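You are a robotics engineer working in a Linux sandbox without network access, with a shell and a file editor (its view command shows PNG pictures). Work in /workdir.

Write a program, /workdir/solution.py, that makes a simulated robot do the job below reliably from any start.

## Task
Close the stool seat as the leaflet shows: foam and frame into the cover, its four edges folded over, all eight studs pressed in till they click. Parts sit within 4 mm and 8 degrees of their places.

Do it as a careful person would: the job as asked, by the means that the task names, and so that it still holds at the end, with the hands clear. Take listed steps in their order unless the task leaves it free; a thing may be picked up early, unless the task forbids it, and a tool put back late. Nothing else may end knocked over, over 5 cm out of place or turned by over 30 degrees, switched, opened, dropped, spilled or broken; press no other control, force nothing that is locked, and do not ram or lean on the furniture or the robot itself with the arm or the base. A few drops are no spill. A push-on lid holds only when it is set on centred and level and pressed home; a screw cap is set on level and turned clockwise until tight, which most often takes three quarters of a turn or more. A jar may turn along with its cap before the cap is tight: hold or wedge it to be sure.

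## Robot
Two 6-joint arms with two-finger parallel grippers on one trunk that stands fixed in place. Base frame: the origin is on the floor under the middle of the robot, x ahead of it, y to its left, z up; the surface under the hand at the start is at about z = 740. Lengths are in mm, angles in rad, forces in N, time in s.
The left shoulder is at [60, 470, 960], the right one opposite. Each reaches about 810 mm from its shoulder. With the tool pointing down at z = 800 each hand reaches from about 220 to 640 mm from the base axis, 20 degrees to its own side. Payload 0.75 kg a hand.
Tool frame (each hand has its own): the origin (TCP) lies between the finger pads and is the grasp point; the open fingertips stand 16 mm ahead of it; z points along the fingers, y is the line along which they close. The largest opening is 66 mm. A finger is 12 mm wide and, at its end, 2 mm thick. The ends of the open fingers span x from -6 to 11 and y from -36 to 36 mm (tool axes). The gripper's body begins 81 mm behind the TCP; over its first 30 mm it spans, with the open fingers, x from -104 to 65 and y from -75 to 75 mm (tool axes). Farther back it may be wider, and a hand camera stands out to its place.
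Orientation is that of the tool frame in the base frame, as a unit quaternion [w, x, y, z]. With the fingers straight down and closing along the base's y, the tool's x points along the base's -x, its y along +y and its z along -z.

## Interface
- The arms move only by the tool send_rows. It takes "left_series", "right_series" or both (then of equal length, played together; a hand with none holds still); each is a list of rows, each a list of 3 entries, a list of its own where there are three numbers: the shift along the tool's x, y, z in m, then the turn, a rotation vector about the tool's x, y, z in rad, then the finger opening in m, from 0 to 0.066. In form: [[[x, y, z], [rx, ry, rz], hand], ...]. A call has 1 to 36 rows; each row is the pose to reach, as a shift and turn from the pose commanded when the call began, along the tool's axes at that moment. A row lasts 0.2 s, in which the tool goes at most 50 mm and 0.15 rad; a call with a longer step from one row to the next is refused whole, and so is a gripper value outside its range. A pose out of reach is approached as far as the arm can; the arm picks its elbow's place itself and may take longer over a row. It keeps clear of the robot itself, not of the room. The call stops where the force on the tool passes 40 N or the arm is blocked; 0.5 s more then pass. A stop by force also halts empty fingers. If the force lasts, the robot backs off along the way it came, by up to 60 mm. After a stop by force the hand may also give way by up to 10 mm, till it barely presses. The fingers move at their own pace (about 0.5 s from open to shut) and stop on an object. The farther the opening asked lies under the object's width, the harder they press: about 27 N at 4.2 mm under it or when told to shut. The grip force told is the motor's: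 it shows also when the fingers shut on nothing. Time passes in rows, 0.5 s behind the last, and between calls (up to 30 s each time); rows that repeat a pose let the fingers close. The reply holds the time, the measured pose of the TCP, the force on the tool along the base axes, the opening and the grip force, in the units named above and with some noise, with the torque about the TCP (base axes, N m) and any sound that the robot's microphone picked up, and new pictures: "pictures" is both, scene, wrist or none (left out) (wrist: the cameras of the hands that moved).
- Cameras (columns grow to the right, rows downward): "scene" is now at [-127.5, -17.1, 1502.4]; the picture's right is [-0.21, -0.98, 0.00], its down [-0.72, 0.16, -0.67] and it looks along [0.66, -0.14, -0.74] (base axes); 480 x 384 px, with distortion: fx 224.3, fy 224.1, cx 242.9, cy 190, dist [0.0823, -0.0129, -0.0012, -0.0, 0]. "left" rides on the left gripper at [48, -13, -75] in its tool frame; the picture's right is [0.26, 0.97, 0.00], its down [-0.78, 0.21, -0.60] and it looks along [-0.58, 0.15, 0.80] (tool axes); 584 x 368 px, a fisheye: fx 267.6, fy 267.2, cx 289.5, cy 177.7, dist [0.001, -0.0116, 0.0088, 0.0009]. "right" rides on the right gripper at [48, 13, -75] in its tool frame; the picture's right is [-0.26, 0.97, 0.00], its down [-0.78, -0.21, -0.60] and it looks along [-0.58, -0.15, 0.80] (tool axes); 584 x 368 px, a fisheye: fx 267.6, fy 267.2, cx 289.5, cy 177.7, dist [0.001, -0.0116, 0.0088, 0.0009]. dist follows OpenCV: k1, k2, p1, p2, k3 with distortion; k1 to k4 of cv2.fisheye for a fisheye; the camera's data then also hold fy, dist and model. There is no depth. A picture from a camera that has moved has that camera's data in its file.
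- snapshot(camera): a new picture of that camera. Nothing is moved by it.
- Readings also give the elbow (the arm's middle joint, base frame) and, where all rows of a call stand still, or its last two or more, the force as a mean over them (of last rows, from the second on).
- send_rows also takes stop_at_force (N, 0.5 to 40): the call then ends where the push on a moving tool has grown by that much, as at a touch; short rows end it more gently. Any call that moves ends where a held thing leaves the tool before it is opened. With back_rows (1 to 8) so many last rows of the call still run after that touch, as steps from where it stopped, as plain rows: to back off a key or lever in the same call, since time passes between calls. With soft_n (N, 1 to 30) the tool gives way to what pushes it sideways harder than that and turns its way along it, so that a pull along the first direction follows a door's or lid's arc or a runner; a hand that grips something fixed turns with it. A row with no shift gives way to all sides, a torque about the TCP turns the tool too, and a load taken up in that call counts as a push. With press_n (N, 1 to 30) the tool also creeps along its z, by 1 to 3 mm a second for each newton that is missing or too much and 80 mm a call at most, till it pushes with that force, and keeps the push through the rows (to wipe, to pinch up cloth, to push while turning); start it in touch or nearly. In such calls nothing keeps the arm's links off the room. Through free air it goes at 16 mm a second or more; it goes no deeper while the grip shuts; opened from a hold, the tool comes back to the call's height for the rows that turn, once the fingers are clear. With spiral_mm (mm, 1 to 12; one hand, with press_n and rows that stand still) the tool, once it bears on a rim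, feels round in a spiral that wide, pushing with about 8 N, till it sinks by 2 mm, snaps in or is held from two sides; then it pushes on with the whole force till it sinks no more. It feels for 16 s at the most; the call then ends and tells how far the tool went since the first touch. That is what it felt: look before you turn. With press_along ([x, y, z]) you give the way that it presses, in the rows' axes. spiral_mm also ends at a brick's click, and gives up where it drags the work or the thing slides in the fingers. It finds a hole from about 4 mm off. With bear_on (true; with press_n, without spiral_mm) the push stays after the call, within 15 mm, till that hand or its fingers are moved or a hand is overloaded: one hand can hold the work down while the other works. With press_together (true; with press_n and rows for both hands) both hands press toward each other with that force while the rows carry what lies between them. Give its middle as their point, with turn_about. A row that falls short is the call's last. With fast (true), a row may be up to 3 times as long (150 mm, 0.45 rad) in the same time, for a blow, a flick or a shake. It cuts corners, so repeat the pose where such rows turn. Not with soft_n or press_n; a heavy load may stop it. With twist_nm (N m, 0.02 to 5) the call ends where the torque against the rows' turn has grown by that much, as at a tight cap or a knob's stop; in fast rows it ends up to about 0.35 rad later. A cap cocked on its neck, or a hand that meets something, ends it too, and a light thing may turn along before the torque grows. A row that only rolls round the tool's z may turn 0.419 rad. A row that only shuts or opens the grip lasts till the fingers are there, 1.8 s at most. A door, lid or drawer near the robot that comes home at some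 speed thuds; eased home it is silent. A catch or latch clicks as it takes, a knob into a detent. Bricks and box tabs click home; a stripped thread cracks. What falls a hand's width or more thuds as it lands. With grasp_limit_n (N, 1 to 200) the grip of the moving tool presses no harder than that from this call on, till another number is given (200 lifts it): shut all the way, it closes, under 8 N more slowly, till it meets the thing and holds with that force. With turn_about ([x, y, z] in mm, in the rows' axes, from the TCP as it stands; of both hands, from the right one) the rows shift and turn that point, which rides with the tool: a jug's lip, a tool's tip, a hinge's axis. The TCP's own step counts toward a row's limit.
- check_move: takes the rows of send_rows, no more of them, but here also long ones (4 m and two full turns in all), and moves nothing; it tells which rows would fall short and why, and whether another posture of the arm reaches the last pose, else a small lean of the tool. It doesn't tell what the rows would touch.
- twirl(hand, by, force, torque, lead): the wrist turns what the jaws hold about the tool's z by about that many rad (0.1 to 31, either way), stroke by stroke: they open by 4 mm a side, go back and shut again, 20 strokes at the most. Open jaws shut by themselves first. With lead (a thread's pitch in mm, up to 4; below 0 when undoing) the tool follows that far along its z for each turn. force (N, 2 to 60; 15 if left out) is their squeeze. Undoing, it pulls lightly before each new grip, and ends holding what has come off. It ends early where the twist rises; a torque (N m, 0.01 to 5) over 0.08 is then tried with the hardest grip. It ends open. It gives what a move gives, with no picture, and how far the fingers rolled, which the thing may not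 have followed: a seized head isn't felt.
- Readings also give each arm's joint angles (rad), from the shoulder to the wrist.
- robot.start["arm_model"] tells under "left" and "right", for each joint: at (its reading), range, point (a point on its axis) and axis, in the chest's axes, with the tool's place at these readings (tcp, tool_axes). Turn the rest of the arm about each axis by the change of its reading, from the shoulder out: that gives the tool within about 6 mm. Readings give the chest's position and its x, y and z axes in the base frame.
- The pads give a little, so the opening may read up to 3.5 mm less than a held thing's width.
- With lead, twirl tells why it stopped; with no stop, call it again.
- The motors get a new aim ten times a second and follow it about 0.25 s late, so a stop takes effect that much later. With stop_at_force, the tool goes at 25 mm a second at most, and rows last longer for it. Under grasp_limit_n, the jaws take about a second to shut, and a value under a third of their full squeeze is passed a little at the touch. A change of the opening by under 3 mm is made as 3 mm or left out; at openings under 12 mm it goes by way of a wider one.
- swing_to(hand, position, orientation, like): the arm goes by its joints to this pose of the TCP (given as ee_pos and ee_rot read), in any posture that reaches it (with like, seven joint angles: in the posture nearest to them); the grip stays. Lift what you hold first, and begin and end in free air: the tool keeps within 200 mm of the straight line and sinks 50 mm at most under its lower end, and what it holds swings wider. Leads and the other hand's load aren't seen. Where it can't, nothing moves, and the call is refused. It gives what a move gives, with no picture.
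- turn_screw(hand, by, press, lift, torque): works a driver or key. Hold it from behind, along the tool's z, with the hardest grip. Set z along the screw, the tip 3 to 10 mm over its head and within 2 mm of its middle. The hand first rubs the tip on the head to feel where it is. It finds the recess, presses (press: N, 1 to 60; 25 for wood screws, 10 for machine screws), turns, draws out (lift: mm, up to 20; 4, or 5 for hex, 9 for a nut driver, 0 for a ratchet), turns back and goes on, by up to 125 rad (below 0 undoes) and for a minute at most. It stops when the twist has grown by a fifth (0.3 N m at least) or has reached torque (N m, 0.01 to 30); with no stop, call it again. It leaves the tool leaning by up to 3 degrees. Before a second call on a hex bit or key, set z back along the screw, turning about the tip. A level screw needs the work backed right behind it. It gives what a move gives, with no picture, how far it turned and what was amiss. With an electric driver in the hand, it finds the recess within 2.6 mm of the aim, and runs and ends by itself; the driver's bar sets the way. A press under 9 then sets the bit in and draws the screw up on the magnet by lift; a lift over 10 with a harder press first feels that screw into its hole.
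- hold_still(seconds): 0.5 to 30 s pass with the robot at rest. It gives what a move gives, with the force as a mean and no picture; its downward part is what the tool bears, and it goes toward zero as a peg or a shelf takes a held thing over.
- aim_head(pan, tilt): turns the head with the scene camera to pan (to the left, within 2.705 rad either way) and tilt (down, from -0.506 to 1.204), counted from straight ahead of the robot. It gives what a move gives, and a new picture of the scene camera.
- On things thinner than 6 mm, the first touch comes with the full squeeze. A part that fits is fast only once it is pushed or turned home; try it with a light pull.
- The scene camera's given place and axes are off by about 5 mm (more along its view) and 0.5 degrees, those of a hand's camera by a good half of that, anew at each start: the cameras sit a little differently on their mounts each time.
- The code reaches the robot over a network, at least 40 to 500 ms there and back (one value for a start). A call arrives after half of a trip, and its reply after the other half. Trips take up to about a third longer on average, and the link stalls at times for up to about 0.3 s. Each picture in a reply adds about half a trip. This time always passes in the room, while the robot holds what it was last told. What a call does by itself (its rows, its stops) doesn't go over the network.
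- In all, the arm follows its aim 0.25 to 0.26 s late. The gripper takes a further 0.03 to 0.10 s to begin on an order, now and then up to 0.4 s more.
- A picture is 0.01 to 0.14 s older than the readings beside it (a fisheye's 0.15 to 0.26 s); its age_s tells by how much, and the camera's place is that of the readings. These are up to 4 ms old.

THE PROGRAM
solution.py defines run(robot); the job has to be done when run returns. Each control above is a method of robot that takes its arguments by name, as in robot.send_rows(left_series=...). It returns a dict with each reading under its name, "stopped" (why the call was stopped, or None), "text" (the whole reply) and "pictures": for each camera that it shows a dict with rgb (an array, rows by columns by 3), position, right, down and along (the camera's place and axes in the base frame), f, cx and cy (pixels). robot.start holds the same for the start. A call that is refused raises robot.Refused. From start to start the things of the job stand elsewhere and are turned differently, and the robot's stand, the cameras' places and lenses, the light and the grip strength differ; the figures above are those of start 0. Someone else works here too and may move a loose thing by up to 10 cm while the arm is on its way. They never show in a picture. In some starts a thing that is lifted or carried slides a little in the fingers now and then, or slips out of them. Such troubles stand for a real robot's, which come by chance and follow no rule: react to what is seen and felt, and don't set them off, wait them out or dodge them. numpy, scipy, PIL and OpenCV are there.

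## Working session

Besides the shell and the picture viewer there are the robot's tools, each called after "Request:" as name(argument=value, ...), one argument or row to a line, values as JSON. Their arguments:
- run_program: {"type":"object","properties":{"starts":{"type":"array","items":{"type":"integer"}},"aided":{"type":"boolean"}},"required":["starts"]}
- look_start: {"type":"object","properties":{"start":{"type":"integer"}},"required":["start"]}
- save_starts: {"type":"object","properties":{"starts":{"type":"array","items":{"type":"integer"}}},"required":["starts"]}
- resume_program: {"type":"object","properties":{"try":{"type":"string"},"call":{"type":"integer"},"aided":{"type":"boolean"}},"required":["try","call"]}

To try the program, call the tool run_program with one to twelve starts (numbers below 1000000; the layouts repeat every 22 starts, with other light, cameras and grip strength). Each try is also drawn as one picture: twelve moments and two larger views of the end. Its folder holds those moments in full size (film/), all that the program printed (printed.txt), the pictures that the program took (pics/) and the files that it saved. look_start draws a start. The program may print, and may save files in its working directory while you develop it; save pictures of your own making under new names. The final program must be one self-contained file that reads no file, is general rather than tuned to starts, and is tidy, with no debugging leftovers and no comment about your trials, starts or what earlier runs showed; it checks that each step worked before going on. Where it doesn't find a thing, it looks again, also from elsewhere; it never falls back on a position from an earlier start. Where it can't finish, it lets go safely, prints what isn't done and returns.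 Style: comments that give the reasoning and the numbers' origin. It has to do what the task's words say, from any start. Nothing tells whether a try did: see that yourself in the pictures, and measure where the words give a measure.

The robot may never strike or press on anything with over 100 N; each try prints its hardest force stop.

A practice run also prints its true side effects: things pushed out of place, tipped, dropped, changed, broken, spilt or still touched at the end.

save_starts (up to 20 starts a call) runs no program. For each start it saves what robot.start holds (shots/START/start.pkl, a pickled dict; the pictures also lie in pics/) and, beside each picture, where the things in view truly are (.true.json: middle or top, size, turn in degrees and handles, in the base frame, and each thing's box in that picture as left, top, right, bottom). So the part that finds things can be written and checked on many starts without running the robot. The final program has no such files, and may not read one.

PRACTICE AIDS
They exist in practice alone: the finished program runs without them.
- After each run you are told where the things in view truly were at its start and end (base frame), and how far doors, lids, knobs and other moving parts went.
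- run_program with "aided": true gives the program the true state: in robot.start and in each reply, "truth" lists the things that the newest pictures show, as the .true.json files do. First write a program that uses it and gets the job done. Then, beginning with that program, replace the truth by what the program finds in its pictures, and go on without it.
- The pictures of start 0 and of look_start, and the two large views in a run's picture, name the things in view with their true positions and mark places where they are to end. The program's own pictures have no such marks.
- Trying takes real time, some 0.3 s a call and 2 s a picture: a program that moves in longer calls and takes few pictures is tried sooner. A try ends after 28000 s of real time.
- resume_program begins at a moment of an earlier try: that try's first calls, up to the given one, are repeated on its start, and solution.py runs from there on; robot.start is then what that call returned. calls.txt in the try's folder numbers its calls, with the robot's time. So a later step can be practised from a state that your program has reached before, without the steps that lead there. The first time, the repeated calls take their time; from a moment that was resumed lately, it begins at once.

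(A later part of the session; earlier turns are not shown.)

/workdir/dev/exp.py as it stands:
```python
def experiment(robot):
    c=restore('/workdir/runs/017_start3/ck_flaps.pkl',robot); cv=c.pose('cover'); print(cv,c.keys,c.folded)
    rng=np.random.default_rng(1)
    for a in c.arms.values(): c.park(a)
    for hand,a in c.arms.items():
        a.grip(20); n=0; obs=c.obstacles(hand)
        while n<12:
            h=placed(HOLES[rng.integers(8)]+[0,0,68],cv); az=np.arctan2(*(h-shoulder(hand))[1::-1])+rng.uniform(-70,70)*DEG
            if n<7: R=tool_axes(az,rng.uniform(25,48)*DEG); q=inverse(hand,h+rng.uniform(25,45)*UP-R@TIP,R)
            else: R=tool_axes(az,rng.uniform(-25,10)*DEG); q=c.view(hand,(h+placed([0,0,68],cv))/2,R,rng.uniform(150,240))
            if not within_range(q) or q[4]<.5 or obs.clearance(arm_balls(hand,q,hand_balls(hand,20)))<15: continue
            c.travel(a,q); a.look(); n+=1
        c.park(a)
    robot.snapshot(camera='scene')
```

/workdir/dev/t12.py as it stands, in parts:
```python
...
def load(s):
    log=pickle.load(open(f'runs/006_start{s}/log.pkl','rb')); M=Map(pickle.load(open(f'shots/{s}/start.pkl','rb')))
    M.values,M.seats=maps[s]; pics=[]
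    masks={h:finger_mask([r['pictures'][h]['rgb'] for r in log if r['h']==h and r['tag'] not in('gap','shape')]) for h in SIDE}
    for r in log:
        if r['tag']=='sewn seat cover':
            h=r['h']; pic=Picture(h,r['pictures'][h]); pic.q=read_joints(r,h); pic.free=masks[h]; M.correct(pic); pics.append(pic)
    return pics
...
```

```bash
cd /workdir; cat src/50_arm.py src/60_cell.py
```

```text
# ---------------------------------------------------------------- moving an arm

def friction_lag(hand, q, way):
    """By how much each joint rests off its command after moving that way (+1, -1).

    Measured in free air. The shoulder's friction grows with the lever of the hand's weight."""
    _, wrist, _, R, _ = links(hand, q)
    lever = np.hypot(*(wrist + 90 * R[:, 2] - shoulder(hand))[:2]) / 1000
    falling = np.array([0.17, 0.2 + 4.7 * lever, 0.65, 0.2, 0.4, 0.2])
    rising = np.array([-0.17, 0.25, -0.05, -0.2, -0.1, -0.2])
    return (rising + falling + way * (rising - falling)) / 2 * DEG


class Arm:
    """Moves one arm in true coordinates, making up for its errors and its friction."""

    def __init__(self, robot, hand, chart):
        self.robot, self.hand, self.map = robot, hand, chart
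        self.gap = 66.0
        self.take(robot.start)
        self.aim = self.read.copy()     # the joints as last commanded
        self.way = np.zeros(6)          # how each joint last moved
        self.sag = np.zeros(6)          # lag beyond the friction's, as under a load

    def take(self, reply):
        self.reply = reply
        self.read = read_joints(reply, self.hand)
        self.width = reply[self.hand + "_finger_gap"]
        self.force = np.array(reply[self.hand + "_force"], float)

    @property
    def q(self):
        return self.map.true_joints(self.hand, self.read)

    @property
    def pose(self):
        return forward(self.hand, self.q)

    def send(self, aims, **options):
        """Plays commanded joint angles as rows. Tells whether they ran to their end."""
        steps = []
        for a, b in zip([self.aim] + aims, aims):       # a row may go 50 mm and 0.15 rad
            (p0, R0), (p1, R1) = forward(self.hand, a), forward(self.hand, b)
            size = max(np.linalg.norm(p1 - p0) / 45, np.linalg.norm(rot_vector(R0.T @ R1)) / 0.135)
            steps += list(np.linspace(a, b, int(size) + 2)[1:])
        for first in range(0, len(steps), 36):
            part = steps[first:first + 36]
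            p0, R0 = forward(self.hand, self.aim)
            rows = [[(R0.T @ (p - p0) / 1000).tolist(), rot_vector(R0.T @ R).tolist(),
                     float(self.gap) / 1000] for p, R in (forward(self.hand, a) for a in part)]
            self.take(self.robot.send_rows(**{self.hand + "_series": rows}, **options))
            if self.reply["stopped"]:
                self.aim = self.read.copy()
                return False
            self.aim = part[-1].copy()
        return True

    def resync(self):
        """Rows count from the last command, which is known for sure only after a swing."""
        p, R = forward(self.hand, self.aim)
        x, y, z, w = Rotation.from_matrix(R).as_quat()
        self.take(self.robot.swing_to(hand=self.hand, position=p.tolist(), orientation=[w, x, y, z],
                                      like=np.insert(self.aim, 2, 0).tolist()))
        self.sag[:] = 0

    def grip(self, gap, **options):
        self.gap = gap
        self.send([self.aim] * 3, **options)
        return self.width

    def follow(self, path, pace=28.0, free=True, **options):
        """Leads the joints along a path of true angles, at `pace` mm a row.

        A joint stays put while its command lies within its friction band, so each
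        command stands at that end of the band towards which the joint is to move.
        What lag is left in free air is made up for in the next move."""
        goals = np.array([self.read] + [self.map.read_joints(self.hand, q) for q in path])
        moves = np.array([jacobian(self.hand, (a + b) / 2) @ (b - a) for a, b in zip(goals, goals[1:])])
        lengths = np.maximum(np.linalg.norm(moves[:, :3], axis=1), 330 * np.linalg.norm(moves[:, 3:], axis=1))
        along = np.r_[0, np.cumsum(lengths + 1e-6)]
        count = int(along[-1] / pace) + 1
        speeds = np.r_[0.35, 0.7, np.ones(count - 1), 0.7, 0.35] if along[-1] > 12 else np.ones(count)
        before, aim, aims = self.read, self.aim, []
        for s in np.cumsum(speeds) / speeds.sum() * along[-1]:
            goal = np.array([np.interp(s, along, g) for g in goals.T])
            moving = np.abs(goal - before) > 0.03 * DEG
            self.way = np.where(moving, np.sign(goal - before), self.way)
            before = np.where(moving, goal, before)
            aim = np.where(moving, goal - friction_lag(self.hand, goal, self.way) - self.sag, aim)
            aims.append(aim)
        moved = np.abs(aim - self.aim) > 1e-9
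        done = self.send(aims, **options)
        if done and free:
            lag = self.read - self.aim - friction_lag(self.hand, self.read, self.way)
            self.sag += moved * (0.3 if along[-1] > 100 else 0.7) * (lag - self.sag)
        return done

    def straight(self, p, R=None):
        """The joint path on which the TCP goes straight to a pose."""
        p0, R0 = self.pose
        turn = np.zeros(3) if R is None else rot_vector(R @ R0.T)
        count = int(max(np.linalg.norm(p - p0) / 10, np.linalg.norm(turn) / 0.06)) + 1
        path = [inverse(self.hand, p0 + (p - p0) * s, rot(turn * s) @ R0)
                for s in np.linspace(0, 1, count + 1)[1:]]
        if any(q is None for q in path):
            raise Trouble("a straight move leaves the arm's reach")
        return path

    def go(self, p, R=None, pace=15.0, **options):
        return self.follow(self.straight(p, R), pace, **options)

    def settle(self, p, R, within=1.0, point=TIP, lever=80.0, tries=5):
        """Corrects in free air until a point of the tool is that near its place.

        A turn counts as the shift at the lever's end. Joints are moved on the way
        they last went, where that will do, since turning one back is less exact."""
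        for _ in range(tries):
            now, axes = self.pose
            miss = np.r_[p + R @ point - now - axes @ point, lever * rot_vector(R @ axes.T)]
            if np.linalg.norm(miss * [1, 1, 0.6, 0.6, 0.6, 0.6]) < within:
                break
            J = jacobian(self.hand, self.q)
            J = np.vstack([J[:3] + np.cross(J[3:].T, axes @ point).T, lever * J[3:]]) * DEG
            way = np.where(self.way == 0, 1, self.way)
            costs = np.diag(np.r_[np.full(6, 0.4), 1.5, 4, 2.5, 1.2, 1.2, 0.8])
            on_back = nnls(np.vstack([np.c_[J * way, -J * way], costs]), np.r_[miss, np.zeros(12)])[0]
            self.follow([self.q + way * (on_back[:6] - on_back[6:]) * DEG], 6)

    def reach(self, p, R, pace=15.0, **options):
        self.go(p, R, pace)
        self.settle(p, R, **options)

    def look(self):
        """A picture from the hand at rest, with the fingers masked."""
        self.send([self.aim] * 2, pictures="wrist")
        pic = Picture(self.hand, self.reply["pictures"][self.hand])
        pic.q, pic.gap = self.read, self.width
        return self.mask(self.map.correct(pic))

    def mask(self, pic, margin=5):
        p, R = self.map.seat(self.hand)
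        pic.free = np.zeros_like(pic.free)
        cv2.circle(pic.free, tuple(int(c) for c in pic.c), 272, 1, -1)      # the fisheye's disc
        for hull in finger_hulls(pic.gap):
            edges = np.concatenate([np.linspace(a, b, 5) for a, b in itertools.combinations(hull, 2)])
            shape = cv2.convexHull(np.round(pic.pixels((edges - p) @ R)).astype(np.int32))
            cv2.fillConvexPoly(pic.free, shape, 0)
        pic.free = cv2.erode(pic.free, cv2.getStructuringElement(cv2.MORPH_ELLIPSE, (2 * margin + 1,) * 2))
        return pic


# ---------------------------------------------------------------- the workplace

VIEW = unit(np.array([-0.33, 0.0, 0.94]))       # the middle of the view past the open fingers
# Where the things can be: the table between the robot's base plate and the leaflet.
FIELDS = {"cover": ((410, 0), (170, 600), 180), "foam": ((410, 0), (170, 620), 180),
          "frame": ((410, 0), (170, 620), 180), "leaflet": ((690, 0), (190, 320), 50)}


class Cell:
    """The robot and what it knows of the things around it."""

    def __init__(self, robot):
        self.robot = robot
        self.map = Map(robot.start)
        self.arms = {hand: Arm(robot, hand, self.map) for hand in SIDE}
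        self.keys, self.heights = {}, {}        # each thing's entry in the map, its origin's z
        self.outlines = dict(OUTLINES)
        self.folded, self.wall = set(), -612.0
        self.random = np.random.default_rng(0)

    # ------------------------------------------------------------ things

    def pose(self, name):
        return self.map.values[self.keys[name]]

    def place(self, name, pose, z=TABLE):
        """Enters a thing anew, as after it has moved; its old sightings still calibrate."""
        self.keys[name], self.heights[name] = (name, len(self.map.values)), z
        self.map.add(self.keys[name], pose, THING_SPREAD)

    def boxes(self, name):
        pose = self.pose(name)
        if name == "leaflet":       # the board, and the stand behind it
            return [box(pose, (-3, -211, 0), (8, 211, 303), rot_y(30 * DEG)),
                    box(pose, (100, -211, 0), (200, 211, 170))]
        if name == "cover":
            shut = [box(pose, (-143, -128, 0), (143, 128, FRAME_TOP + 2 if self.folded else RIM))]
            return shut + [box(pose, (HINGE[k % 2], -(118, 133)[k % 2], RIM - 12),
                               (HINGE[k % 2] + 41, (118, 133)[k % 2], RIM + 23), rot_z(k * np.pi / 2))
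                           for k in range(4) if k not in self.folded]
        x, y, z = {"foam": (135, 120, 40), "frame": (136, 121, 20), "block": (90, 20, 24)}[name[:5].strip()]
        return [box(pose, (-x, -y, self.heights[name] - TABLE), (x, y, self.heights[name] - TABLE + z))]

    def obstacles(self, hand, without=()):
        """All that this arm has to keep clear of, the other arm included."""
        other = self.arms["left" if hand == "right" else "right"]
        found = [BASE_PLATE, HEAD_POST, box(NOWHERE, (-500, -2000, 0), (2000, self.wall, 1500))] + ARM_FEET
        found += [] if "table" in without else [TABLE_TOP]
        found += [b for name in self.keys if name not in without for b in self.boxes(name)]
        return Obstacles(found, arm_balls(other.hand, other.q, hand_balls(other.hand, other.gap)))

    # ------------------------------------------------------------ going places

    def travel(self, arm, goal, load=None, without=(), pace=32.0):
        """Goes to true joint angles by the shortest of some routes that keep clear.

        load: balls in tool axes for what the hand carries."""
        obstacles, balls = self.obstacles(arm.hand, without), hand_balls(arm.hand, arm.gap)
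        balls = balls if load is None else np.vstack([balls, load])

        def clearance(q):
            return obstacles.clearance(arm_balls(arm.hand, q, balls))

        def clear(a, b):
            """20 mm are kept for lag and corner cutting, less only near a tight end."""
            for q in np.linspace(a, b, int(np.abs((b - a) * JOINT_REACH).sum() / 18) + 2)[::-1]:
                away = [np.abs((q - end) * JOINT_REACH).sum() for end in (start, goal)]
                if clearance(q) < min(20, *(c - 1 + 0.1 * d for c, d in zip(at_ends, away))):
                    return False
            return True

        start = arm.q
        at_ends = clearance(start), clearance(goal)
        for route in self.routes(arm.hand, start, goal):
            if all(clear(a, b) for a, b in zip(route, route[1:])):
                path = [q for a, b in zip(route, route[1:]) for q in np.linspace(a, b, 9)[1:]]
                if not arm.follow(path, pace):
                    raise Trouble("the %s arm was stopped on its way: %s" % (arm.hand, arm.reply["stopped"]))
                return
        raise Trouble("no clear way for the %s arm" % arm.hand)

    def routes(self, hand, start, goal):
        """The direct way, ways with the ends lifted or drawn back, then ways round at random."""
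        def off(q, up, back):
            p, R = forward(hand, q)
            return inverse(hand, p + up * UP - back * unit((p - shoulder(hand)) * [1, 1, 0]), R)

        yield [start, goal]
        shifts = [(0, 0), (50, 0), (60, 60), (130, 30), (130, 130), (220, 100)]
        pairs = sorted(itertools.product(shifts, shifts), key=lambda pair: np.sum(pair))[1:]
        lifted = [[start, off(start, *a), off(goal, *b), goal] for a, b in pairs]
        lifted = [route for route in lifted if all(q is not None for q in route)]
        yield from lifted
        for _ in range(300 if lifted else 0):
            route = lifted[self.random.integers(len(lifted))]
            via = (route[1] + route[2]) / 2 + self.random.normal([0, -0.3, 0, 0, 0, 0], 0.35)
            if within_range(via):
                yield route[:2] + [via] + route[2:]

    def park(self, arm):
        """In front of its shoulder and high, an arm hides nothing from the head's camera."""
        self.travel(arm, inverse(arm.hand, [330, -440 * SIDE[arm.hand], 1010], tool_axes(0)))
        arm.resync()

    def view(self, hand, target, R, distance):
        """Joint angles at which the hand camera looks at a point, or None."""
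        q = inverse(hand, target - R @ (self.map.seat(hand)[0] + distance * VIEW), R)
        return q if within_range(q) else None

    # ------------------------------------------------------------ seeing

    def overview(self):
        return self.map.correct(Picture("scene", self.robot.snapshot(camera="scene")["pictures"]["scene"]))

    def spot(self, pic, name, z=TABLE):
        """Searches the head camera's picture for a thing. Gives its best fit, if that is good."""
        centre, span, turn = FIELDS[name]
        outline = self.outlines[name]
        fits = [fit_level(pic, outline, pose, z, (4, 3, 2, 2), mm=[6, 6, 0.3], degrees=[0.03, 0.03, 2])
                for pose in search(pic, outline, centre, span, np.arange(-turn / 2, turn / 2, 5) * DEG, z, 6.0, 6)]
        best = max(fits, key=lambda fit: fit.count)
        return best if best.count > 0.6 * len(best.seen) else None

    def sight(self, pic, name, span=16.0):
        """Fits a thing near its known place in a hand picture; None if it is not there."""
        pose, z, outline, best = self.pose(name), self.heights[name], self.outlines[name], None
        turn = min(span / 5, 30)
        for guess in search(pic, outline, pose, (span, span), pose[2] + np.arange(-turn, turn + 0.1, 3) * DEG, z, best=3):
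            fit = fit_level(pic, outline, guess, z, (12, 8, 5, 3, 2, 2))
            if best is None or fit.count > best.count:
                best = fit
            if fit.share > 0.85:
                break
        return best if best.share > 0.55 and best.count > 0.3 * len(best.seen) else None

    def see_fingers(self, pic):
        """The fingertips in the picture tell how the camera sits on the hand."""
        p, R = self.map.seat(pic.name)
        fits = [fit_pose(pic, finger_outline(pic.gap), R.T, -R.T @ (p + shift), (14, 10, 6, 4, 2, 2),
                         mm=3, degrees=0.3, free=np.ones_like(pic.free))
                for shift in np.vstack([np.zeros(3), 3.5 * np.eye(3), -3.5 * np.eye(3)])]
        best = max(fits, key=lambda fit: fit.count)
        if best.count > 0.9 * len(best.seen):
            self.map.note(pic, best)
            return True
        return False

    def survey(self):
        """Finds the parts from the head, then calibrates each arm by looking at them."""
        self.robot.aim_head(pan=0.0, tilt=0.85)
        for arm in self.arms.values():
            arm.grip(66)
            self.park(arm)
        pic = self.overview()
        for name in FIELDS:
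            fit = self.spot(pic, name)
            if fit is None:
                raise Trouble("the %s is not to be seen" % name)
            self.place(name, fit.pose)
            self.map.note(pic, fit, self.keys[name])
        for arm in self.arms.values():
            self.calibrate(arm)
            self.park(arm)

    def calibrate(self, arm, count=8):
        """Looks at the parts from postures that differ as much as may be."""
        obstacles, balls = self.obstacles(arm.hand), hand_balls(arm.hand, 66)
        parts = ("cover", "foam", "frame")
        near = sorted(parts, key=lambda n: np.linalg.norm(self.pose(n)[:2] - shoulder(arm.hand)[:2]))[:2]
        choices = []
        for _ in range(600):
            name = near[self.random.integers(2)]
            target = placed([0, 0, 40], self.pose(name))
            bearing = np.arctan2(*(target - shoulder(arm.hand))[1::-1])
            turn, lean, tip, distance = self.random.uniform([-100, -30, -25, 220], [100, 25, 25, 330])
            R = tool_axes(bearing + turn * DEG, lean * DEG) @ rot([tip * DEG, 0, 0])
            q = self.view(arm.hand, target, R, distance)
            # The arm may as yet be 40 mm from where it is read.
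            if q is not None and obstacles.clearance(arm_balls(arm.hand, q, balls)) > 60:
                choices.append((q, name))
        picked = []
        for k in range(count):
            taken = np.array([arm.q] + [q for q, _ in picked])
            picked.append(max((c for c in choices if c[1] == near[k % 2]) , default=choices[0],
                              key=lambda c: np.linalg.norm((taken - c[0]) * [2, 2, 1.5, 1, 1.3, 0.7], axis=1).min()))
        fingers = 0
        for k in range(count):
            q, name = picked.pop(int(np.argmin([np.abs(q - arm.q).max() for q, _ in picked])))
            self.travel(arm, q)
            pic = arm.look()
            if fingers < 2:
                fingers += self.see_fingers(pic)
            for other in sorted(parts, key=lambda n: n != name):
                if arm.mask(pic, 5 if fingers else 20).shows(
                        placed(self.outlines[other].points, self.pose(other))).mean() > 0.45:
                    fit = self.sight(pic, other, 60 if k < 3 else 24)
                    if fit:
                        self.map.note(pic, fit, self.keys[other])
```

```bash
cd /workdir; cat dev/helpers.py dev/runner.py dev/lib.py dev/pl.py; cat solution.py
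```

```text
def show(a,t=''):
    p,R=a.pose; snd=[l for l in a.reply['text'].split('\n') if 'sound' in l or 'hear' in l or 'click' in l]
    print(t,'tip',p+R@TIP,'F',a.force,'gap',a.width,a.reply[a.hand+'_grasp_force'],a.reply['stopped'] or '',snd or '')
def truth(robot,*names):
    for n,t in robot.truth.items():
        if any(k in n for k in names): print('   truth',n,t['centre'],t.get('yaw'),t.get('tilt'),t.get('now',''))
def extra(r):
    return {k:v for k,v in r.items() if k not in('text','pictures','truth','time_s','chest position','chest axes','head pan, tilt') and not k.startswith(('left_','right_')) and 'joints allow' not in k and v is not None}, [l for l in r['text'].split('\n') if not l.startswith(('left_','right_','chest','head pan','time_s')) and 'joints allow' not in l]
def studs(r,near=None,d=40):
    return [(t['centre'],t['tilt']) for t in r['truth'] if t['name']=='seat stud' and (near is None or np.linalg.norm(np.array(t['centre'][:2])-near[:2])<d)]
def put(c,robot,hand,s,h,lean=30):
    "aided: stud at s into hole h"
    a=c.arms[hand]; sh=shoulder(hand); G=np.array([3,0,12.])
    s=np.r_[s,762.]; R=tool_axes(np.arctan2(*(s-sh)[1::-1]),lean*DEG); a.grip(40); p=s-R@G
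    c.travel(a,inverse(hand,p-45*R[:,2]+35*UP,R)); a.reach(p-20*R[:,2]+10*UP,R)
    st=studs(a.look() and a.reply,s,15); 
    a.go(p,R,5); a.settle(p,R); a.grip(0); a.go(p+90*UP,R)
    for d in (0,15,-15,30,-30,45,-45,60,-60):
        R=tool_axes(np.arctan2(*(h-sh)[1::-1])+d*DEG*SIDE[hand],lean*DEG); p=h+22*UP-R@G; q=inverse(hand,p,R)
        if within_range(q) and q[4]>0.45: break
    c.travel(a,inverse(hand,p+40*UP,R)); a.reach(p+5*UP,R,5); a.look(); st=studs(a.reply,h)
    t=robot.truth['webbed stool frame']; ht=placed(HOLES,(*t['centre'][:2],t['yaw']*DEG),760); ht=ht[np.argmin(np.linalg.norm(ht-h,axis=1))]
    p[:2]+=(ht-st[0][0])[:2]; a.settle(p+4*UP,R)
    a.go(p-9*UP,R,2,free=False); a.grip(36); a.go(p+30*UP,R); a.look(); print('put',hand,st,ht,studs(a.reply,h))
    return (p+R@G)[:2]
def state(robot,near=None):
    r=robot.snapshot(camera='scene'); d={t['name']:t for t in r['truth']}
    return [(n[:5],d[n]['centre'],d[n].get('tilt')) for n in d if 'frame' in n or 'foam' in n or 'seat cover' in n]+(studs(r,near) if near is not None else [])
def sh(a,t=''):
    p,R=a.pose; print(t,a.hand,'tip',p+R@TIP,'F',a.force,'gap',a.width,a.reply['stopped'] or '',a.reply.get('heard') or '')
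def nudge(a,v,w=(0,0,0),n=2,**k):
    "adds a shift (mm) and turn (deg) about the tip to the command"
    p,R=forward(a.hand,a.aim); R2=rot(np.array(w)*DEG)@R; q=inverse(a.hand,p+R@TIP+v-R2@TIP,R2)
    return a.send(list(np.linspace(a.aim,q,n+1)[1:]),**k)
KJ=np.array([220,220,220,60,60,60.])
def press(c,a,top,R,far=False,top_force=24):
    p=top-R@TIP; hand=a.hand
    a.reach(p+20*UP,R,8); a.go(p+10*UP,R,4); a.go(p-3*UP,R,4,free=False); sh(a,'  touch'); f0=a.force.copy()
    J=jacobian(hand,a.q); J=J[:3]+np.cross(J[3:].T,R@TIP).T; d=-J[2]/1000/KJ
    for k in range(8):
        a.send([a.aim+2*d,a.aim+4*d]); sh(a,'   %d'%k); got=a.reply.get('heard')
        if got or a.force[2]>top_force: break
    a.go(p+22*UP,R,8,free=False); return got
def find(robot,near):
    s=studs(robot.snapshot(camera='scene'),np.array(near,float),14)
    return np.r_[s[0][0][:2],821.] if s else np.r_[near[:2],821.]
def solo(c,robot,hand,near):
    a=c.arms[hand]; a.grip(0); top=find(robot,near); az=np.arctan2(*(top-shoulder(hand))[1::-1])
    for lean in (0,10,20,30,40):
        R=tool_axes(az,lean*DEG); q=inverse(hand,top+40*UP-R@TIP,R)
        if within_range(q): break
    c.travel(a,q); print('solo',hand,top,lean); return press(c,a,top,R)
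def cover(c,robot):
    r=robot.snapshot(camera='scene'); t=robot.truth['sewn seat cover']; y=wrap(t['yaw']*DEG-np.pi/2,np.pi)+np.pi/2
    cv=np.r_[t['centre'][:2],y]; c.map.values[c.keys['cover']]=cv; return cv
def clamp(c,robot,hand,sx,sy,x=55,roll=0,lean=30):
    H=c.arms[hand]; cv=cover(c,robot); H.grip(66); tip=placed([x*sx,99*sy,55],cv)
    R=tool_axes(cv[2]+(sx<0)*np.pi,lean*DEG)@rot_z(np.pi); p=tip-R@TIP
    if not within_range(inverse(hand,p,R)): R=R@rot_z(np.pi); p=tip-R@TIP
    c.travel(H,inverse(hand,p+45*UP,R)); H.reach(p+22*UP,R,6); H.go(p-5*UP,R,3); sh(H,'down'); H.go(p,R,2); nudge(H,[0,0,1.5]); sh(H,'up')
    H.grip(0); sh(H,'clamped'); print(state(robot))
def unclamp(c,hand):
    H=c.arms[hand]; H.grip(66); p,R=H.pose; H.go(p+45*UP,R,8,free=False)
def duo(c,robot,hand,sx,sy,hole=(70,102),lean=35):
    P=c.arms[hand]; cv=cover(c,robot); P.grip(0); top=find(robot,placed([hole[0]*sx,hole[1]*sy,0],cv))
    R=tool_axes(cv[2]+(sx>0)*np.pi,lean*DEG); c.travel(P,inverse(hand,top+35*UP-R@TIP,R)); print('duo',hand,top)
    got=press(c,P,top,R); print(state(robot)); return got
def resume(robot,ck,run,n):
    c=restore(ck,robot); robot.n=n
    L=[e for e in pickle.load(open(f'/workdir/runs/{run}/log.pkl','rb')) if e['n']<=n]
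    for a in c.arms.values():
        a.take([e['reply'] for e in L if a.hand+'_ee_pos' in e['reply']][-1]); a.aim=L[-1]['aims'][a.hand]
    return c
# dev wrapper: logs all calls, keeps checkpoints; experiments live in /workdir/dev/exp.py
import sys,os,time,traceback,types; sys.path.insert(0,'/workdir/dev')
import lib
from lib import *
class Rec:
    def __init__(s,robot): s.r=robot; s.start=robot.start; s.Refused=robot.Refused; s.log=[]; s.n=0; s.tag=''; s.truth={}; s.cell=None; s.note(robot.start)
    def note(s,r):
        for t in (r.get('truth') or []):
            if isinstance(t,dict) and 'name' in t: s.truth[t['name']]=t
    def __getattr__(s,name):
        f=getattr(s.r,name)
        def call(**k):
            r=f(**k); s.n+=1; s.note(r); s.log.append(dict(n=s.n,call=name,args=k,reply=r,tag=s.tag,aims={h:a.aim.copy() for h,a in s.cell.arms.items()} if s.cell else None)); return r
        return call
def checkpoint(cell,name):
    r=cell.robot; cell.robot=None
    for a in cell.arms.values(): a.robot=None
    pickle.dump((cell,r.n),open(f'ck_{name}.pkl','wb')); cell.robot=r
    for a in cell.arms.values(): a.robot=r
    print('checkpoint',name,'call',r.n)
def restore(path,robot):
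    cell,n=pickle.load(open(path,'rb')); cell.robot=robot
    if robot is not None: robot.n=n; robot.cell=cell
    for a in cell.arms.values():
        a.robot=robot
        if not hasattr(a,'way'): a.way=np.zeros(6); a.sag=np.zeros(6)
    return cell
def run(robot):
    r=Rec(robot); ns=dict(vars(lib)); ns.update(checkpoint=checkpoint,restore=restore); t=time.time()
    try:
        exec(open('/workdir/dev/helpers.py').read(),ns); exec(compile(open('/workdir/dev/exp.py').read(),'exp.py','exec'),ns); ns['experiment'](r)
    except Exception: traceback.print_exc(file=sys.stdout)
    pickle.dump(r.log,open('log.pkl','wb')); print('calls',r.n,'real %.0f s'%(time.time()-t))
# dev helper: loads the program's parts into one namespace
import glob,pickle,json,sys
for _f in sorted(glob.glob('/workdir/src/*.py')): exec(compile(open(_f).read(),_f,'exec'))
np.set_printoptions(precision=2,suppress=True,linewidth=170)
def save(n,im): cv2.imwrite(n,np.ascontiguousarray(np.clip(im,0,255).astype(np.uint8)[...,::-1]))
def zoom(im,k): return cv2.resize(np.clip(im,0,255).astype(np.uint8),None,fx=k,fy=k,interpolation=cv2.INTER_CUBIC)
def tile(ims,cols):
    h=max(i.shape[0] for i in ims);w=max(i.shape[1] for i in ims)
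    W=np.zeros((h*((len(ims)+cols-1)//cols),w*min(cols,len(ims)),3),np.uint8)
    for k,i in enumerate(ims): W[h*(k//cols):h*(k//cols)+i.shape[0],w*(k%cols):w*(k%cols)+i.shape[1]]=np.clip(i,0,255)
    return W
def dots(im,uv,k,col,r=1):
    for u in np.reshape(uv,(-1,2)):
        if np.abs(u).max()<5000: cv2.circle(im,tuple(int(round(v)) for v in ((u+.5)*k-.5)*16),r*16,col,-1,cv2.LINE_AA,4)
def scatter(x,y,col=None,size=(520,400),title=''):
    x,y=np.asarray(x,float),np.asarray(y,float); im=np.full((size[1],size[0],3),255,np.uint8)
    lo=np.array([x.min(),y.min()]); hi=np.array([x.max(),y.max()])+1e-9
    P=lambda a,b:(int(45+(a-lo[0])/(hi[0]-lo[0])*(size[0]-60)),int(size[1]-25-(b-lo[1])/(hi[1]-lo[1])*(size[1]-45)))
    for t in np.linspace(0,1,5):
        a,b=lo+t*(hi-lo); cv2.line(im,P(a,lo[1]),P(a,hi[1]),(220,)*3); cv2.line(im,P(lo[0],b),P(hi[0],b),(220,)*3)
        cv2.putText(im,'%.3g'%a,(P(a,0)[0]-15,size[1]-8),0,.4,(0,0,0)); cv2.putText(im,'%.3g'%b,(0,P(0,b)[1]),0,.4,(0,0,0))
    col=np.zeros(len(x)) if col is None else np.asarray(col,float); col=(col-col.min())/(np.ptp(col)+1e-9)
    for a,b,k in zip(x,y,col): cv2.circle(im,P(a,b),2,(int(255*k),0,int(255*(1-k))),-1)
    cv2.putText(im,title,(60,14),0,.5,(0,0,0)); return im
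import sys; sys.path.insert(0,'/workdir/dev')
from runner import *
def pics(L,c):
    if isinstance(L,str): L=pickle.load(open(f'/workdir/runs/{L}/log.pkl','rb'))
    out=[]
    for e in L:
        for h,d in (e['reply'].get('pictures') or {}).items():
            p=Picture(h,d)
            if h!='scene':
                if h+'_finger_gap' not in e['reply']: continue
                p.q=read_joints(e['reply'],h); p.gap=e['reply'][h+'_finger_gap']
            p.n=e['n']; p.truth=e['reply'].get('truth'); p.tag=e.get('tag')
            if c is not None:
                c.map.correct(p)
                if h!='scene': c.arms[h].mask(p)
            out.append(p)
    return out
import sys; sys.path.insert(0,'/workdir/dev')
from runner import run
```

```bash
cd /workdir; cat dev/t26.py; ls runs; ls shots; ls shots/0 shots/0/pics; cat dev/core.py
```

```text
from pl import *
from scipy.optimize._numdiff import approx_derivative
c=restore('/workdir/runs/017_start3/ck_flaps.pkl',None); cv=np.r_[395,-57,79*DEG]
P=[p for p in pics('038_start3',c) if p.name!='scene']
def shut(s):
    re,ze,i0,i1,zi,o0,o1,zo,fx,fy,fa,h0,h1,h2,h3=s
    H=np.array([(x*a,y*b,ze) for x,y in ((h0,h1),(h2,h3)) for a in (1,-1) for b in (1,-1)])
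    parts=[hole(h,re,16) for h in H]
    for k in range(4):
        i,o,half=((i0,o0,84),(i1,o1,99))[k%2]
        parts+=[(line([i,-half,zi],[i,half,zi],[-1,0,0],step=8)+line([o,-half-22,zo],[o,half+22,zo],[1,0,0],[-1,0,0],step=10)).moved(rot_z(k*np.pi/2))]
    parts+=[rectangle((81,71),64,False,8).moved(rot_z(fa*DEG),[fx,fy,0])]
    return sum(parts[1:],parts[0])
s0=s=np.array([7.5,67.5,99.5,84.5,67,141,126,67,0,0,0,117,58,70,102.])
grey=lambda p:(p.rgb[...,0]+2*p.rgb[...,2])/3
for it in range(3):
    O=shut(s); fits=[fit_level(p,O,cv,TABLE,(14,10,6,4,3,2),mm=4,degrees=1,grey=grey(p)) for p in P]
    print([f'{f.count}/{f.seen.sum()}' for f in fits])
    E=[find_edges(p,grey(p),f.outline,3 if it<2 else 2,p.free) for p,f in zip(P,fits)]
    n=len(s)
    def res(v):
        O=shut(v[:n]); out=[(v[:n]-s0)/np.r_[[3]*11,[.3]*4]]
        for i,(p,f,(seen,found,uv,ac)) in enumerate(zip(P,fits,E)):
            x=v[n+7*i:n+7*i+7]; X=O.points[found]@(f.R@rot(x[3:6]*.01)).T+f.shift+x[:3]
            out+=[(((p.pixels(X)-uv[found])*ac[found]).sum(1)+x[6])/.4,np.r_[x[:6]/5,x[6]/.3]]
        return np.concatenate(out)
    v=np.r_[s,np.zeros(7*len(P))]
    for _ in range(4):
        f=res(v); J=approx_derivative(res,v,method='2-point',abs_step=.01); w=1/(1+f**2); w[:n]=1; v=v-np.linalg.solve(J.T*w@J,J.T@(w*f))
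    s=v[:n]; print(s,np.median(np.abs(f))*.4,v[n+6::7].mean())
ims=[]
for p,f in zip(P,fits):
    print(p.name,p.n,f.place-np.r_[cv[:2],TABLE],'at cam',(p.p-f.place)@f.axes-(p.p-np.r_[cv[:2],TABLE])@rot_z(cv[2]),rot_vector(f.axes@rot_z(cv[2]).T)/DEG)
    im=zoom(p.rgb[:230],1.5); U=p.pixels(f.outline.points); dots(im,U[f.good],1.5,(0,255,0)); dots(im,U[f.seen&~f.good],1.5,(255,0,0)); ims.append(im)
save('/workdir/view/a.png',tile(ims[0:6]+ims[12:16],2))
002_start1
003_start3
004_start3
005_start3
006_start3
006_start7
007_start14
008_start14
009_start0
009_start3
010_start0
011_start3
012_start3
013_start3
014_start3
015_start3
016_start3
017_start3
018_start3
019_start3
020_start3
021_start3
022_start3
023_start3
024_start3
025_start3
026_start3
027_start3
028_start3
029_start3
030_start3
031_start3
032_start3
033_start3
034_start3
035_start3
036_start3
037_start3
038_start3
0
1
10
11
12
13
14
15
16
17
18
19
2
3
4
5
6
7
8
9
shots/0:
pics
start.pkl

shots/0/pics:
000_left.json
000_left.png
000_left.true.json
000_right.json
000_right.png
000_right.true.json
000_scene.json
000_scene.png
000_scene.true.json
import numpy as np, pickle, json, cv2
from scipy.spatial.transform import Rotation as Rot
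def quat(R):
    x,y,z,w=Rot.from_matrix(R).as_quat(); return [float(w),float(x),float(y),float(z)]
def mat(q): return Rot.from_quat([q[1],q[2],q[3],q[0]]).as_matrix()
def Rz(a): c,s=np.cos(a),np.sin(a); return np.array([[c,-s,0],[s,c,0],[0,0,1.]])
def Ry(a): c,s=np.cos(a),np.sin(a); return np.array([[c,0,s],[0,1.,0],[-s,0,c]])
def Rx(a): c,s=np.cos(a),np.sin(a); return np.array([[1.,0,0],[0,c,-s],[0,s,c]])
def rv(v): return Rot.from_rotvec(v).as_matrix()
def lg(R): return Rot.from_matrix(R).as_rotvec()
DOWN=np.diag([-1.,1,-1])
def ori(yaw=0,tilt=0,tdir=None):
    if tdir is None: tdir=yaw
    a=np.radians(tdir)
    return rv(np.array([np.sin(a),-np.cos(a),0])*np.radians(tilt))@Rz(np.radians(yaw))@DOWN
SIDE={'right':1,'left':-1}
def shoulder(h): return np.array([60,-470*SIDE[h],960.])
L1=np.hypot(300,59.55);A1=np.arctan2(59.55,300);L2=300;L3=199.7
def q6(r,h): q=r[h+'_joint angles']; return np.array(q)[[0,1,3,4,5,6]]
def fk(h,q):
    s=SIDE[h]; R=Rz(s*q[0]); p=shoulder(h)+R@Ry(q[1]+A1)@[0,0,L1]
    R=R@Ry(q[1]+q[2]); p=p+R[:,2]*L2
    R=R@Rz(s*q[3])@Ry(q[4])@Rz(s*q[5]); return p+R[:,2]*L3,R
def ik(h,p,R):
    s=SIDE[h]; w=np.asarray(p,float)-R[:,2]*L3-shoulder(h)
    th=np.arctan2(w[1],w[0]); r=np.hypot(w[0],w[1]); d=np.hypot(r,w[2])
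    if d>L1+L2-0.5: return None
    g=np.arctan2(r,w[2]); a=g-np.arccos((L1*L1+d*d-L2*L2)/(2*L1*d)); b=g+np.arccos((L2*L2+d*d-L1*L1)/(2*L2*d))
    M=(Rz(th)@Ry(b)).T@R
    return np.array([s*th,a-A1,b-a+A1,s*np.arctan2(M[1,2],M[0,2]),np.arccos(M[2,2]),s*np.arctan2(M[2,1],-M[2,0])])
class Cam:
    def __init__(s,d):
        s.p=np.array(d['position'],float); R=np.array([d['right'],d['down'],d['along']],float).T
        u,_,v=np.linalg.svd(R); s.R=u@v
        s.f=np.array([d['f'],d['fy']]); s.c=np.array([d['cx'],d['cy']]); s.k=np.array(d['dist'],float); s.fish=d['model']=='fisheye'
        s.rgb=d.get('rgb')
    def projc(s,X):
        k=s.k
        if s.fish:
            r=np.hypot(X[...,0],X[...,1])+1e-9; t=np.arctan2(r,X[...,2]); t2=t*t
            m=t*(1+t2*(k[0]+t2*(k[1]+t2*(k[2]+t2*k[3]))))/r
            return X[...,:2]*m[...,None]*s.f+s.c
        x=X[...,0]/X[...,2];y=X[...,1]/X[...,2];r2=x*x+y*y
        m=1+r2*(k[0]+r2*(k[1]+r2*k[4]))
        return np.stack([x*m+2*k[2]*x*y+k[3]*(r2+2*x*x),y*m+k[2]*(r2+2*y*y)+2*k[3]*x*y],-1)*s.f+s.c
    def proj(s,X): return s.projc((np.asarray(X,float)-s.p)@s.R)
    def rayc(s,uv):
        uv=np.asarray(uv,float); m=(uv-s.c)/s.f; k=s.k
        if s.fish:
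            td=np.linalg.norm(m,axis=-1)+1e-12; t=td.copy()
            for _ in range(8):
                t2=t*t; t=td/(1+t2*(k[0]+t2*(k[1]+t2*(k[2]+t2*k[3]))))
            return np.concatenate([m*(np.sin(t)/td)[...,None],np.cos(t)[...,None]],-1)
        x=m.copy()
        for _ in range(15):
            X=np.concatenate([x,np.ones_like(x[...,:1])],-1); x=x+(uv-s.projc(X))/s.f*0.8
        X=np.concatenate([x,np.ones_like(x[...,:1])],-1); return X/np.linalg.norm(X,axis=-1,keepdims=True)
    def ray(s,uv): return s.rayc(uv)@s.R.T
    def onz(s,uv,z):
        d=s.ray(uv); return s.p+d*((z-s.p[2])/d[...,2])[...,None]
def loadcam(path):
    d=json.load(open(path.replace('.png','.json'))); d['rgb']=cv2.imread(path)[...,::-1].copy(); return Cam(d)
def topview(cam,z,x0,x1,y0,y1,res):
    xs=np.arange(x1,x0,-res);ys=np.arange(y1,y0,-res)
    X,Y=np.meshgrid(xs,ys,indexing='ij'); uv=cam.proj(np.stack([X,Y,0*X+z],-1)).astype(np.float32)
    return cv2.remap(cam.rgb,uv[...,0],uv[...,1],cv2.INTER_CUBIC)
def save(n,im): cv2.imwrite(n,np.ascontiguousarray(im[...,::-1]) if im.ndim==3 else im)
def chain(h,q):
    s=SIDE[h]; S=shoulder(h); R1=Rz(s*q[0]); E=S+R1@Ry(q[1]+A1)@[0,0,L1]
    R3=R1@Ry(q[1]+q[2]); W=E+R3[:,2]*L2; R4=R3@Rz(s*q[3]); R5=R4@Ry(q[4]); R=R5@Rz(s*q[5]); p=W+R[:,2]*L3
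    pts=np.array([S,S,E,W,W,W]); ax=np.array([[0,0,s],R1[:,1],R1[:,1],s*R3[:,2],R4[:,1],s*R[:,2]])
    return pts,ax,p,R
def jac(h,q):
    pts,ax,p,R=chain(h,q); return np.vstack([np.cross(ax,p-pts).T/1000,ax.T])
def gravfeat(h,q):
    pts,ax,p,R=chain(h,q); g=np.array([0,0,-9.81])
    M=[(pts[2],2),(pts[3],3),(pts[3]+R[:,2]*90,6)]
    return np.array([[ (ax[j]@np.cross((m-pts[j])/1000,g) if j<n else 0) for m,n in M] for j in range(6)])
```

View /workdir/start0/pics/000_scene.png

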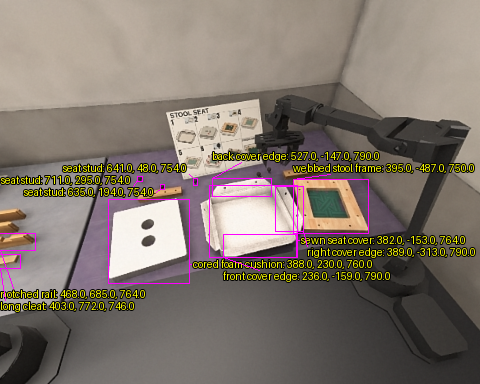

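```bash
cd /workdir; cat > dev/t27.py <<'EOF'
from lib import *
for s in range(20):
    T={}
    for cam in ('scene','left','right'):
        d=json.load(open(f'/workdir/shots/{s}/pics/000_{cam}.true.json'))
        L=d if isinstance(d,list) else d.get('things',d)
        for t in L:
            T[(t['name'],tuple(t.get('centre',[0])))]=t
    if s==0: print(set(k[0] for k in T)); print([t for k,t in T.items() if 'stud' in k[0]][0])
    g=lambda n:[(tuple(int(v) for v in t['centre'][:2]),t.get('yaw')) for k,t in T.items() if n in k[0]]
    print(s,'cover',g('sewn'),'foam',g('foam'),'frame',g('frame'))
    print('    ',[(int(t['centre'][0]),int(t['centre'][1]))+(() if t['centre'][2]==754 and not t.get('tilt') else (t['centre'][2],t.get('tilt'))) for k,t in sorted(T.items(),key=lambda e:e[0][1][1:2]) if 'stud' in k[0]])
EOF
cd dev; python t27.py
```

```text
{'webbed stool frame', 'sewn seat cover', 'long cleat', 'notched rail', 'right cover edge', 'back cover edge', 'front cover edge', 'seat stud', 'cored foam cushion'}
{'name': 'seat stud', 'centre': [641.0, 48.0, 754.0], 'size': [20.0, 20.0, 28.0], 'yaw': -8.0, 'tilt': 0, 'foot_top_z': [740.0, 768.0]}
0 cover [((382, -153), -88.0)] foam [((388, 230), 6.0)] frame [((395, -487), -13.0)]
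     [(735, -474), (688, -388), (643, -310), (622, -252), (641, 48), (635, 194), (533, 244, 754.0, 180), (711, 295)]
1 cover [((418, -10), -86.0)] foam [((391, 292), -1.0)] frame [((410, -327), -2.0)]
     [(698, -532), (713, -410), (596, -360, 752.0, 0), (580, -196), (640, 139), (564, 260), (596, 300, 752.0, 0)]
2 cover [((402, -26), -97.0)] foam [((342, 335), 4.0)] frame [((351, -339), -8.0)]
     [(485, -509), (546, -360, 752.0, 0), (739, -346), (597, -220), (609, -174), (585, 94), (533, 174), (641, 206), (546, 300, 752.0, 0)]
3 cover [((394, -57), -101.0)] foam [((360, 262), -4.0)] frame [((344, -415), -2.0)]
     [(546, -360, 752.0, 0), (621, -356), (692, -342), (606, -290), (554, 158), (613, 215), (689, 220), (614, 292)]
4 cover [((393, -56), -82.0)] foam [((357, 266), -6.0)] frame [((344, -467), 174.0)]
     [(616, -396), (546, -360, 752.0, 0), (472, -290), (580, -234), (672, 202), (710, 252), (745, 297)]
5 cover [((395, -44), -87.0)] foam [((358, 252), 1.0)] frame [((350, -344), -5.0)]
     [(612, -363), (546, -360, 752.0, 0), (691, -310), (603, -203), (616, 126), (546, 142), (505, 193, 754.0, 180), (564, 286, 752.0, 0), (419, 413)]
6 cover [((378, -67), -91.0)] foam [((352, 225), 5.0)] frame [((326, -389), -3.0)]
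     [(545, -429, 752.0, 0), (625, -399), (604, -395, 754.0, 180), (580, -302), (571, -146), (555, 129), (546, 250, 752.0, 0), (728, 268), (605, 276)]
7 cover [((376, 13), -95.0)] foam [((339, 360), 172.0)] frame [((332, -383), 2.0)]
     [(643, -380), (556, -370, 752.0, 0), (617, -333, 754.0, 180), (424, -225), (594, -175), (598, 219), (614, 283), (546, 300, 752.0, 0)]
8 cover [((461, -52), -89.0)] foam [((387, 305), 7.0)] frame [((377, -413), -2.0)]
     [(639, -414), (750, -403), (533, -395, 750.0, 90), (577, -386, 752.0, 0), (643, -177), (721, 304)]
9 cover [((395, -94), -93.0)] foam [((376, 300), 1.0)] frame [((410, -427), 1.0)]
     [(596, -410, 752.0, 0), (658, -346), (584, -280), (637, -47), (601, 9), (596, 250, 752.0, 0), (725, 311), (572, 327, 762.0, 3), (654, 384)]
10 cover [((376, -21), -87.0)] foam [((338, 346), -5.0)] frame [((338, -387), -4.0)]
     [(546, -360, 752.0, 0), (658, -322), (611, -210), (579, -133), (493, 167), (637, 295), (546, 300, 752.0, 0), (651, 337)]
11 cover [((378, -65), -92.0)] foam [((403, 260), 8.0)] frame [((403, -382), -2.0)]
     [(637, -559), (695, -549), (596, -410, 752.0, 0), (675, -368), (749, -329), (738, 324)]
12 cover [((420, -38), 101.0)] foam [((379, 298), 100.0)] frame [((385, -383), 6.0)]
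     [(659, -471), (713, -420), (646, -411), (596, -410, 752.0, 0), (774, -322), (615, 387)]
13 cover [((364, 16), -90.0)] foam [((350, 349), 5.0)] frame [((365, -323), -2.0)]
     [(444, -503), (670, -375), (546, -360, 752.0, 0), (629, -308), (555, -214), (557, 160), (682, 250), (546, 300, 752.0, 0), (676, 377)]
14 cover [((389, -16), -84.0)] foam [((362, 359), -7.0)] frame [((335, -348), -3.0)]
     [(699, -370), (546, -360, 752.0, 0), (505, -201), (588, 136), (610, 261), (546, 300, 752.0, 0)]
15 cover [((376, -30), -94.0)] foam [((357, 315), 89.0)] frame [((341, -367), 6.0)]
     [(699, -440), (546, -360, 752.0, 0), (599, -124), (592, -22), (671, 228), (726, 245), (519, 317, 762.0, 1), (593, 389)]
16 cover [((376, -111), -96.0)] foam [((393, 264), -10.0)] frame [((384, -453), 3.0)]
     [(736, -414), (596, -410, 752.0, 0), (786, -364), (648, -202)]
17 cover [((393, -86), -93.0)] foam [((376, 311), -1.0)] frame [((399, -381), -4.0)]
     [(594, -541), (596, -410, 752.0, 0), (749, -305), (681, -281), (579, -253), (596, -39), (532, 281, 754.0, 180)]
18 cover [((371, -11), -95.0)] foam [((361, 351), 2.0)] frame [((331, -330), -5.0)]
     [(709, -472), (645, -454), (652, -375), (546, -360, 752.0, 0), (519, -237), (421, 183), (612, 186), (495, 190), (673, 202)]
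19 cover [((394, -64), -92.0)] foam [((386, 315), 6.0)] frame [((381, -400), -1.0)]
     [(778, -376), (596, -360, 752.0, 0), (695, -337), (572, -187), (594, -143), (594, 190), (595, 210, 754.0, 180), (719, 290)]
```

```bash
cd /workdir; cat > dev/t27.py <<'EOF'
from lib import *
N={}
for s in range(20):
    for cam in ('scene','left','right'):
        d=json.load(open(f'/workdir/shots/{s}/pics/000_{cam}.true.json'))
        L=d if isinstance(d,list) else d.get('things',d)
        for t in L:
            N.setdefault(t['name'],t)
            if t['centre'][2]==752 and cam=='scene': print(s,t['name'],t['centre'],t['size'],t['yaw'])
for n,t in N.items(): print(t)
print(d.keys() if isinstance(d,dict) else '')
EOF
cd dev; python t27.py
```

```text
1 stud block [596.0, -360.0, 752.0] [180.0, 40.0, 24.0] -90.0
1 stud block [596.0, 300.0, 752.0] [180.0, 40.0, 24.0] -90.0
2 stud block [546.0, 300.0, 752.0] [180.0, 40.0, 24.0] -90.0
2 stud block [546.0, -360.0, 752.0] [180.0, 40.0, 24.0] -90.0
3 stud block [546.0, -360.0, 752.0] [180.0, 40.0, 24.0] -90.0
4 stud block [546.0, -360.0, 752.0] [180.0, 40.0, 24.0] -90.0
5 stud block [546.0, -360.0, 752.0] [180.0, 40.0, 24.0] -90.0
5 stud block [564.0, 286.0, 752.0] [180.0, 40.0, 24.0] -85.0
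6 stud block [545.0, -429.0, 752.0] [180.0, 40.0, 24.0] -78.0
6 stud block [546.0, 250.0, 752.0] [180.0, 40.0, 24.0] -90.0
7 stud block [556.0, -370.0, 752.0] [180.0, 40.0, 24.0] -87.0
7 stud block [546.0, 300.0, 752.0] [180.0, 40.0, 24.0] -90.0
8 stud block [577.0, -386.0, 752.0] [180.0, 40.0, 24.0] -97.0
9 stud block [596.0, 250.0, 752.0] [180.0, 40.0, 24.0] -90.0
9 stud block [596.0, -410.0, 752.0] [180.0, 40.0, 24.0] -90.0
10 stud block [546.0, 300.0, 752.0] [180.0, 40.0, 24.0] -90.0
10 stud block [546.0, -360.0, 752.0] [180.0, 40.0, 24.0] -90.0
11 stud block [596.0, -410.0, 752.0] [180.0, 40.0, 24.0] -90.0
12 stud block [596.0, -410.0, 752.0] [180.0, 40.0, 24.0] -90.0
13 stud block [546.0, -360.0, 752.0] [180.0, 40.0, 24.0] -90.0
13 stud block [546.0, 300.0, 752.0] [180.0, 40.0, 24.0] -90.0
14 stud block [546.0, -360.0, 752.0] [180.0, 40.0, 24.0] -90.0
14 stud block [546.0, 300.0, 752.0] [180.0, 40.0, 24.0] -90.0
15 stud block [546.0, -360.0, 752.0] [180.0, 40.0, 24.0] -90.0
16 stud block [596.0, -410.0, 752.0] [180.0, 40.0, 24.0] -90.0
17 stud block [596.0, -410.0, 752.0] [180.0, 40.0, 24.0] -90.0
18 stud block [546.0, -360.0, 752.0] [180.0, 40.0, 24.0] -90.0
19 stud block [596.0, -360.0, 752.0] [180.0, 40.0, 24.0] -90.0
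{'name': 'sewn seat cover', 'centre': [382.0, -153.0, 764.0], 'size': [284.0, 254.0, 49.0], 'yaw': -88.0, 'tilt': 0, 'foot_top_z': [740.0, 789.0], 'box': [209, 185, 297, 257]}
{'name': 'cored foam cushion', 'centre': [388.0, 230.0, 760.0], 'size': [270.0, 240.0, 40.0], 'yaw': 6.0, 'tilt': 0, 'foot_top_z': [740.0, 780.0], 'box': [108, 199, 189, 283]}
{'name': 'webbed stool frame', 'centre': [395.0, -487.0, 750.0], 'size': [272.0, 242.0, 20.0], 'yaw': -13.0, 'tilt': 0, 'foot_top_z': [740.0, 760.0], 'box': [293, 179, 368, 233]}
{'name': 'seat stud', 'centre': [641.0, 48.0, 754.0], 'size': [20.0, 20.0, 28.0], 'yaw': -8.0, 'tilt': 0, 'foot_top_z': [740.0, 768.0], 'box': [193, 178, 197, 185]}
{'name': 'notched rail', 'centre': [468.0, 685.0, 764.0], 'size': [117.0, 16.0, 48.0], 'yaw': -90.0, 'tilt': 0, 'foot_top_z': [740.0, 788.0], 'box': [-8, 233, 35, 250]}
{'name': 'right cover edge', 'centre': [389.0, -313.0, 790.0], 'handles': [[389.0, -329.0, 803.0]], 'moves': 'turns', 'axis': [1.0, 0.04, 0.0], 'pivot': [388.0, -294.0, 789.0], 'now': 132.0, 'shut_open': [0.0, 140.0], 'box': [275, 186, 303, 231]}
{'name': 'long cleat', 'centre': [403.0, 772.0, 746.0], 'size': [236.0, 24.0, 12.0], 'yaw': -90.0, 'tilt': 0, 'foot_top_z': [740.0, 752.0], 'box': [-9, 254, 20, 268]}
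{'name': 'back cover edge', 'centre': [527.0, -147.0, 790.0], 'handles': [[543.0, -146.0, 803.0]], 'moves': 'turns', 'axis': [-0.04, 1.0, 0.0], 'pivot': [508.0, -148.0, 789.0], 'now': 132.0, 'shut_open': [0.0, 140.0], 'box': [212, 178, 271, 196]}
{'name': 'front cover edge', 'centre': [236.0, -159.0, 790.0], 'handles': [[221.0, -160.0, 803.0]], 'moves': 'turns', 'axis': [0.04, -1.0, 0.0], 'pivot': [256.0, -158.0, 789.0], 'now': 132.0, 'shut_open': [0.0, 140.0], 'box': [223, 234, 296, 257]}
{'name': 'left cover edge', 'centre': [408.0, 151.0, 790.0], 'handles': [[408.0, 166.0, 803.0]], 'moves': 'turns', 'axis': [-1.0, -0.06, 0.0], 'pivot': [410.0, 131.0, 789.0], 'now': 132.0, 'shut_open': [0.0, 140.0], 'box': [190, 213, 200, 253]}
{'name': 'stud block', 'centre': [596.0, -360.0, 752.0], 'size': [180.0, 40.0, 24.0], 'yaw': -90.0, 'tilt': 0, 'foot_top_z': [740.0, 764.0], 'box': [270, 194, 301, 204]}
{'name': 'leaflet', 'centre': [747.0, 10.0, 873.0], 'size': [420.0, 193.0, 265.0], 'yaw': -91.0, 'tilt': 0, 'foot_top_z': [740.0, 1005.0], 'box': [186, 127, 270, 187]}
dict_keys(['time_s', 'things'])
```

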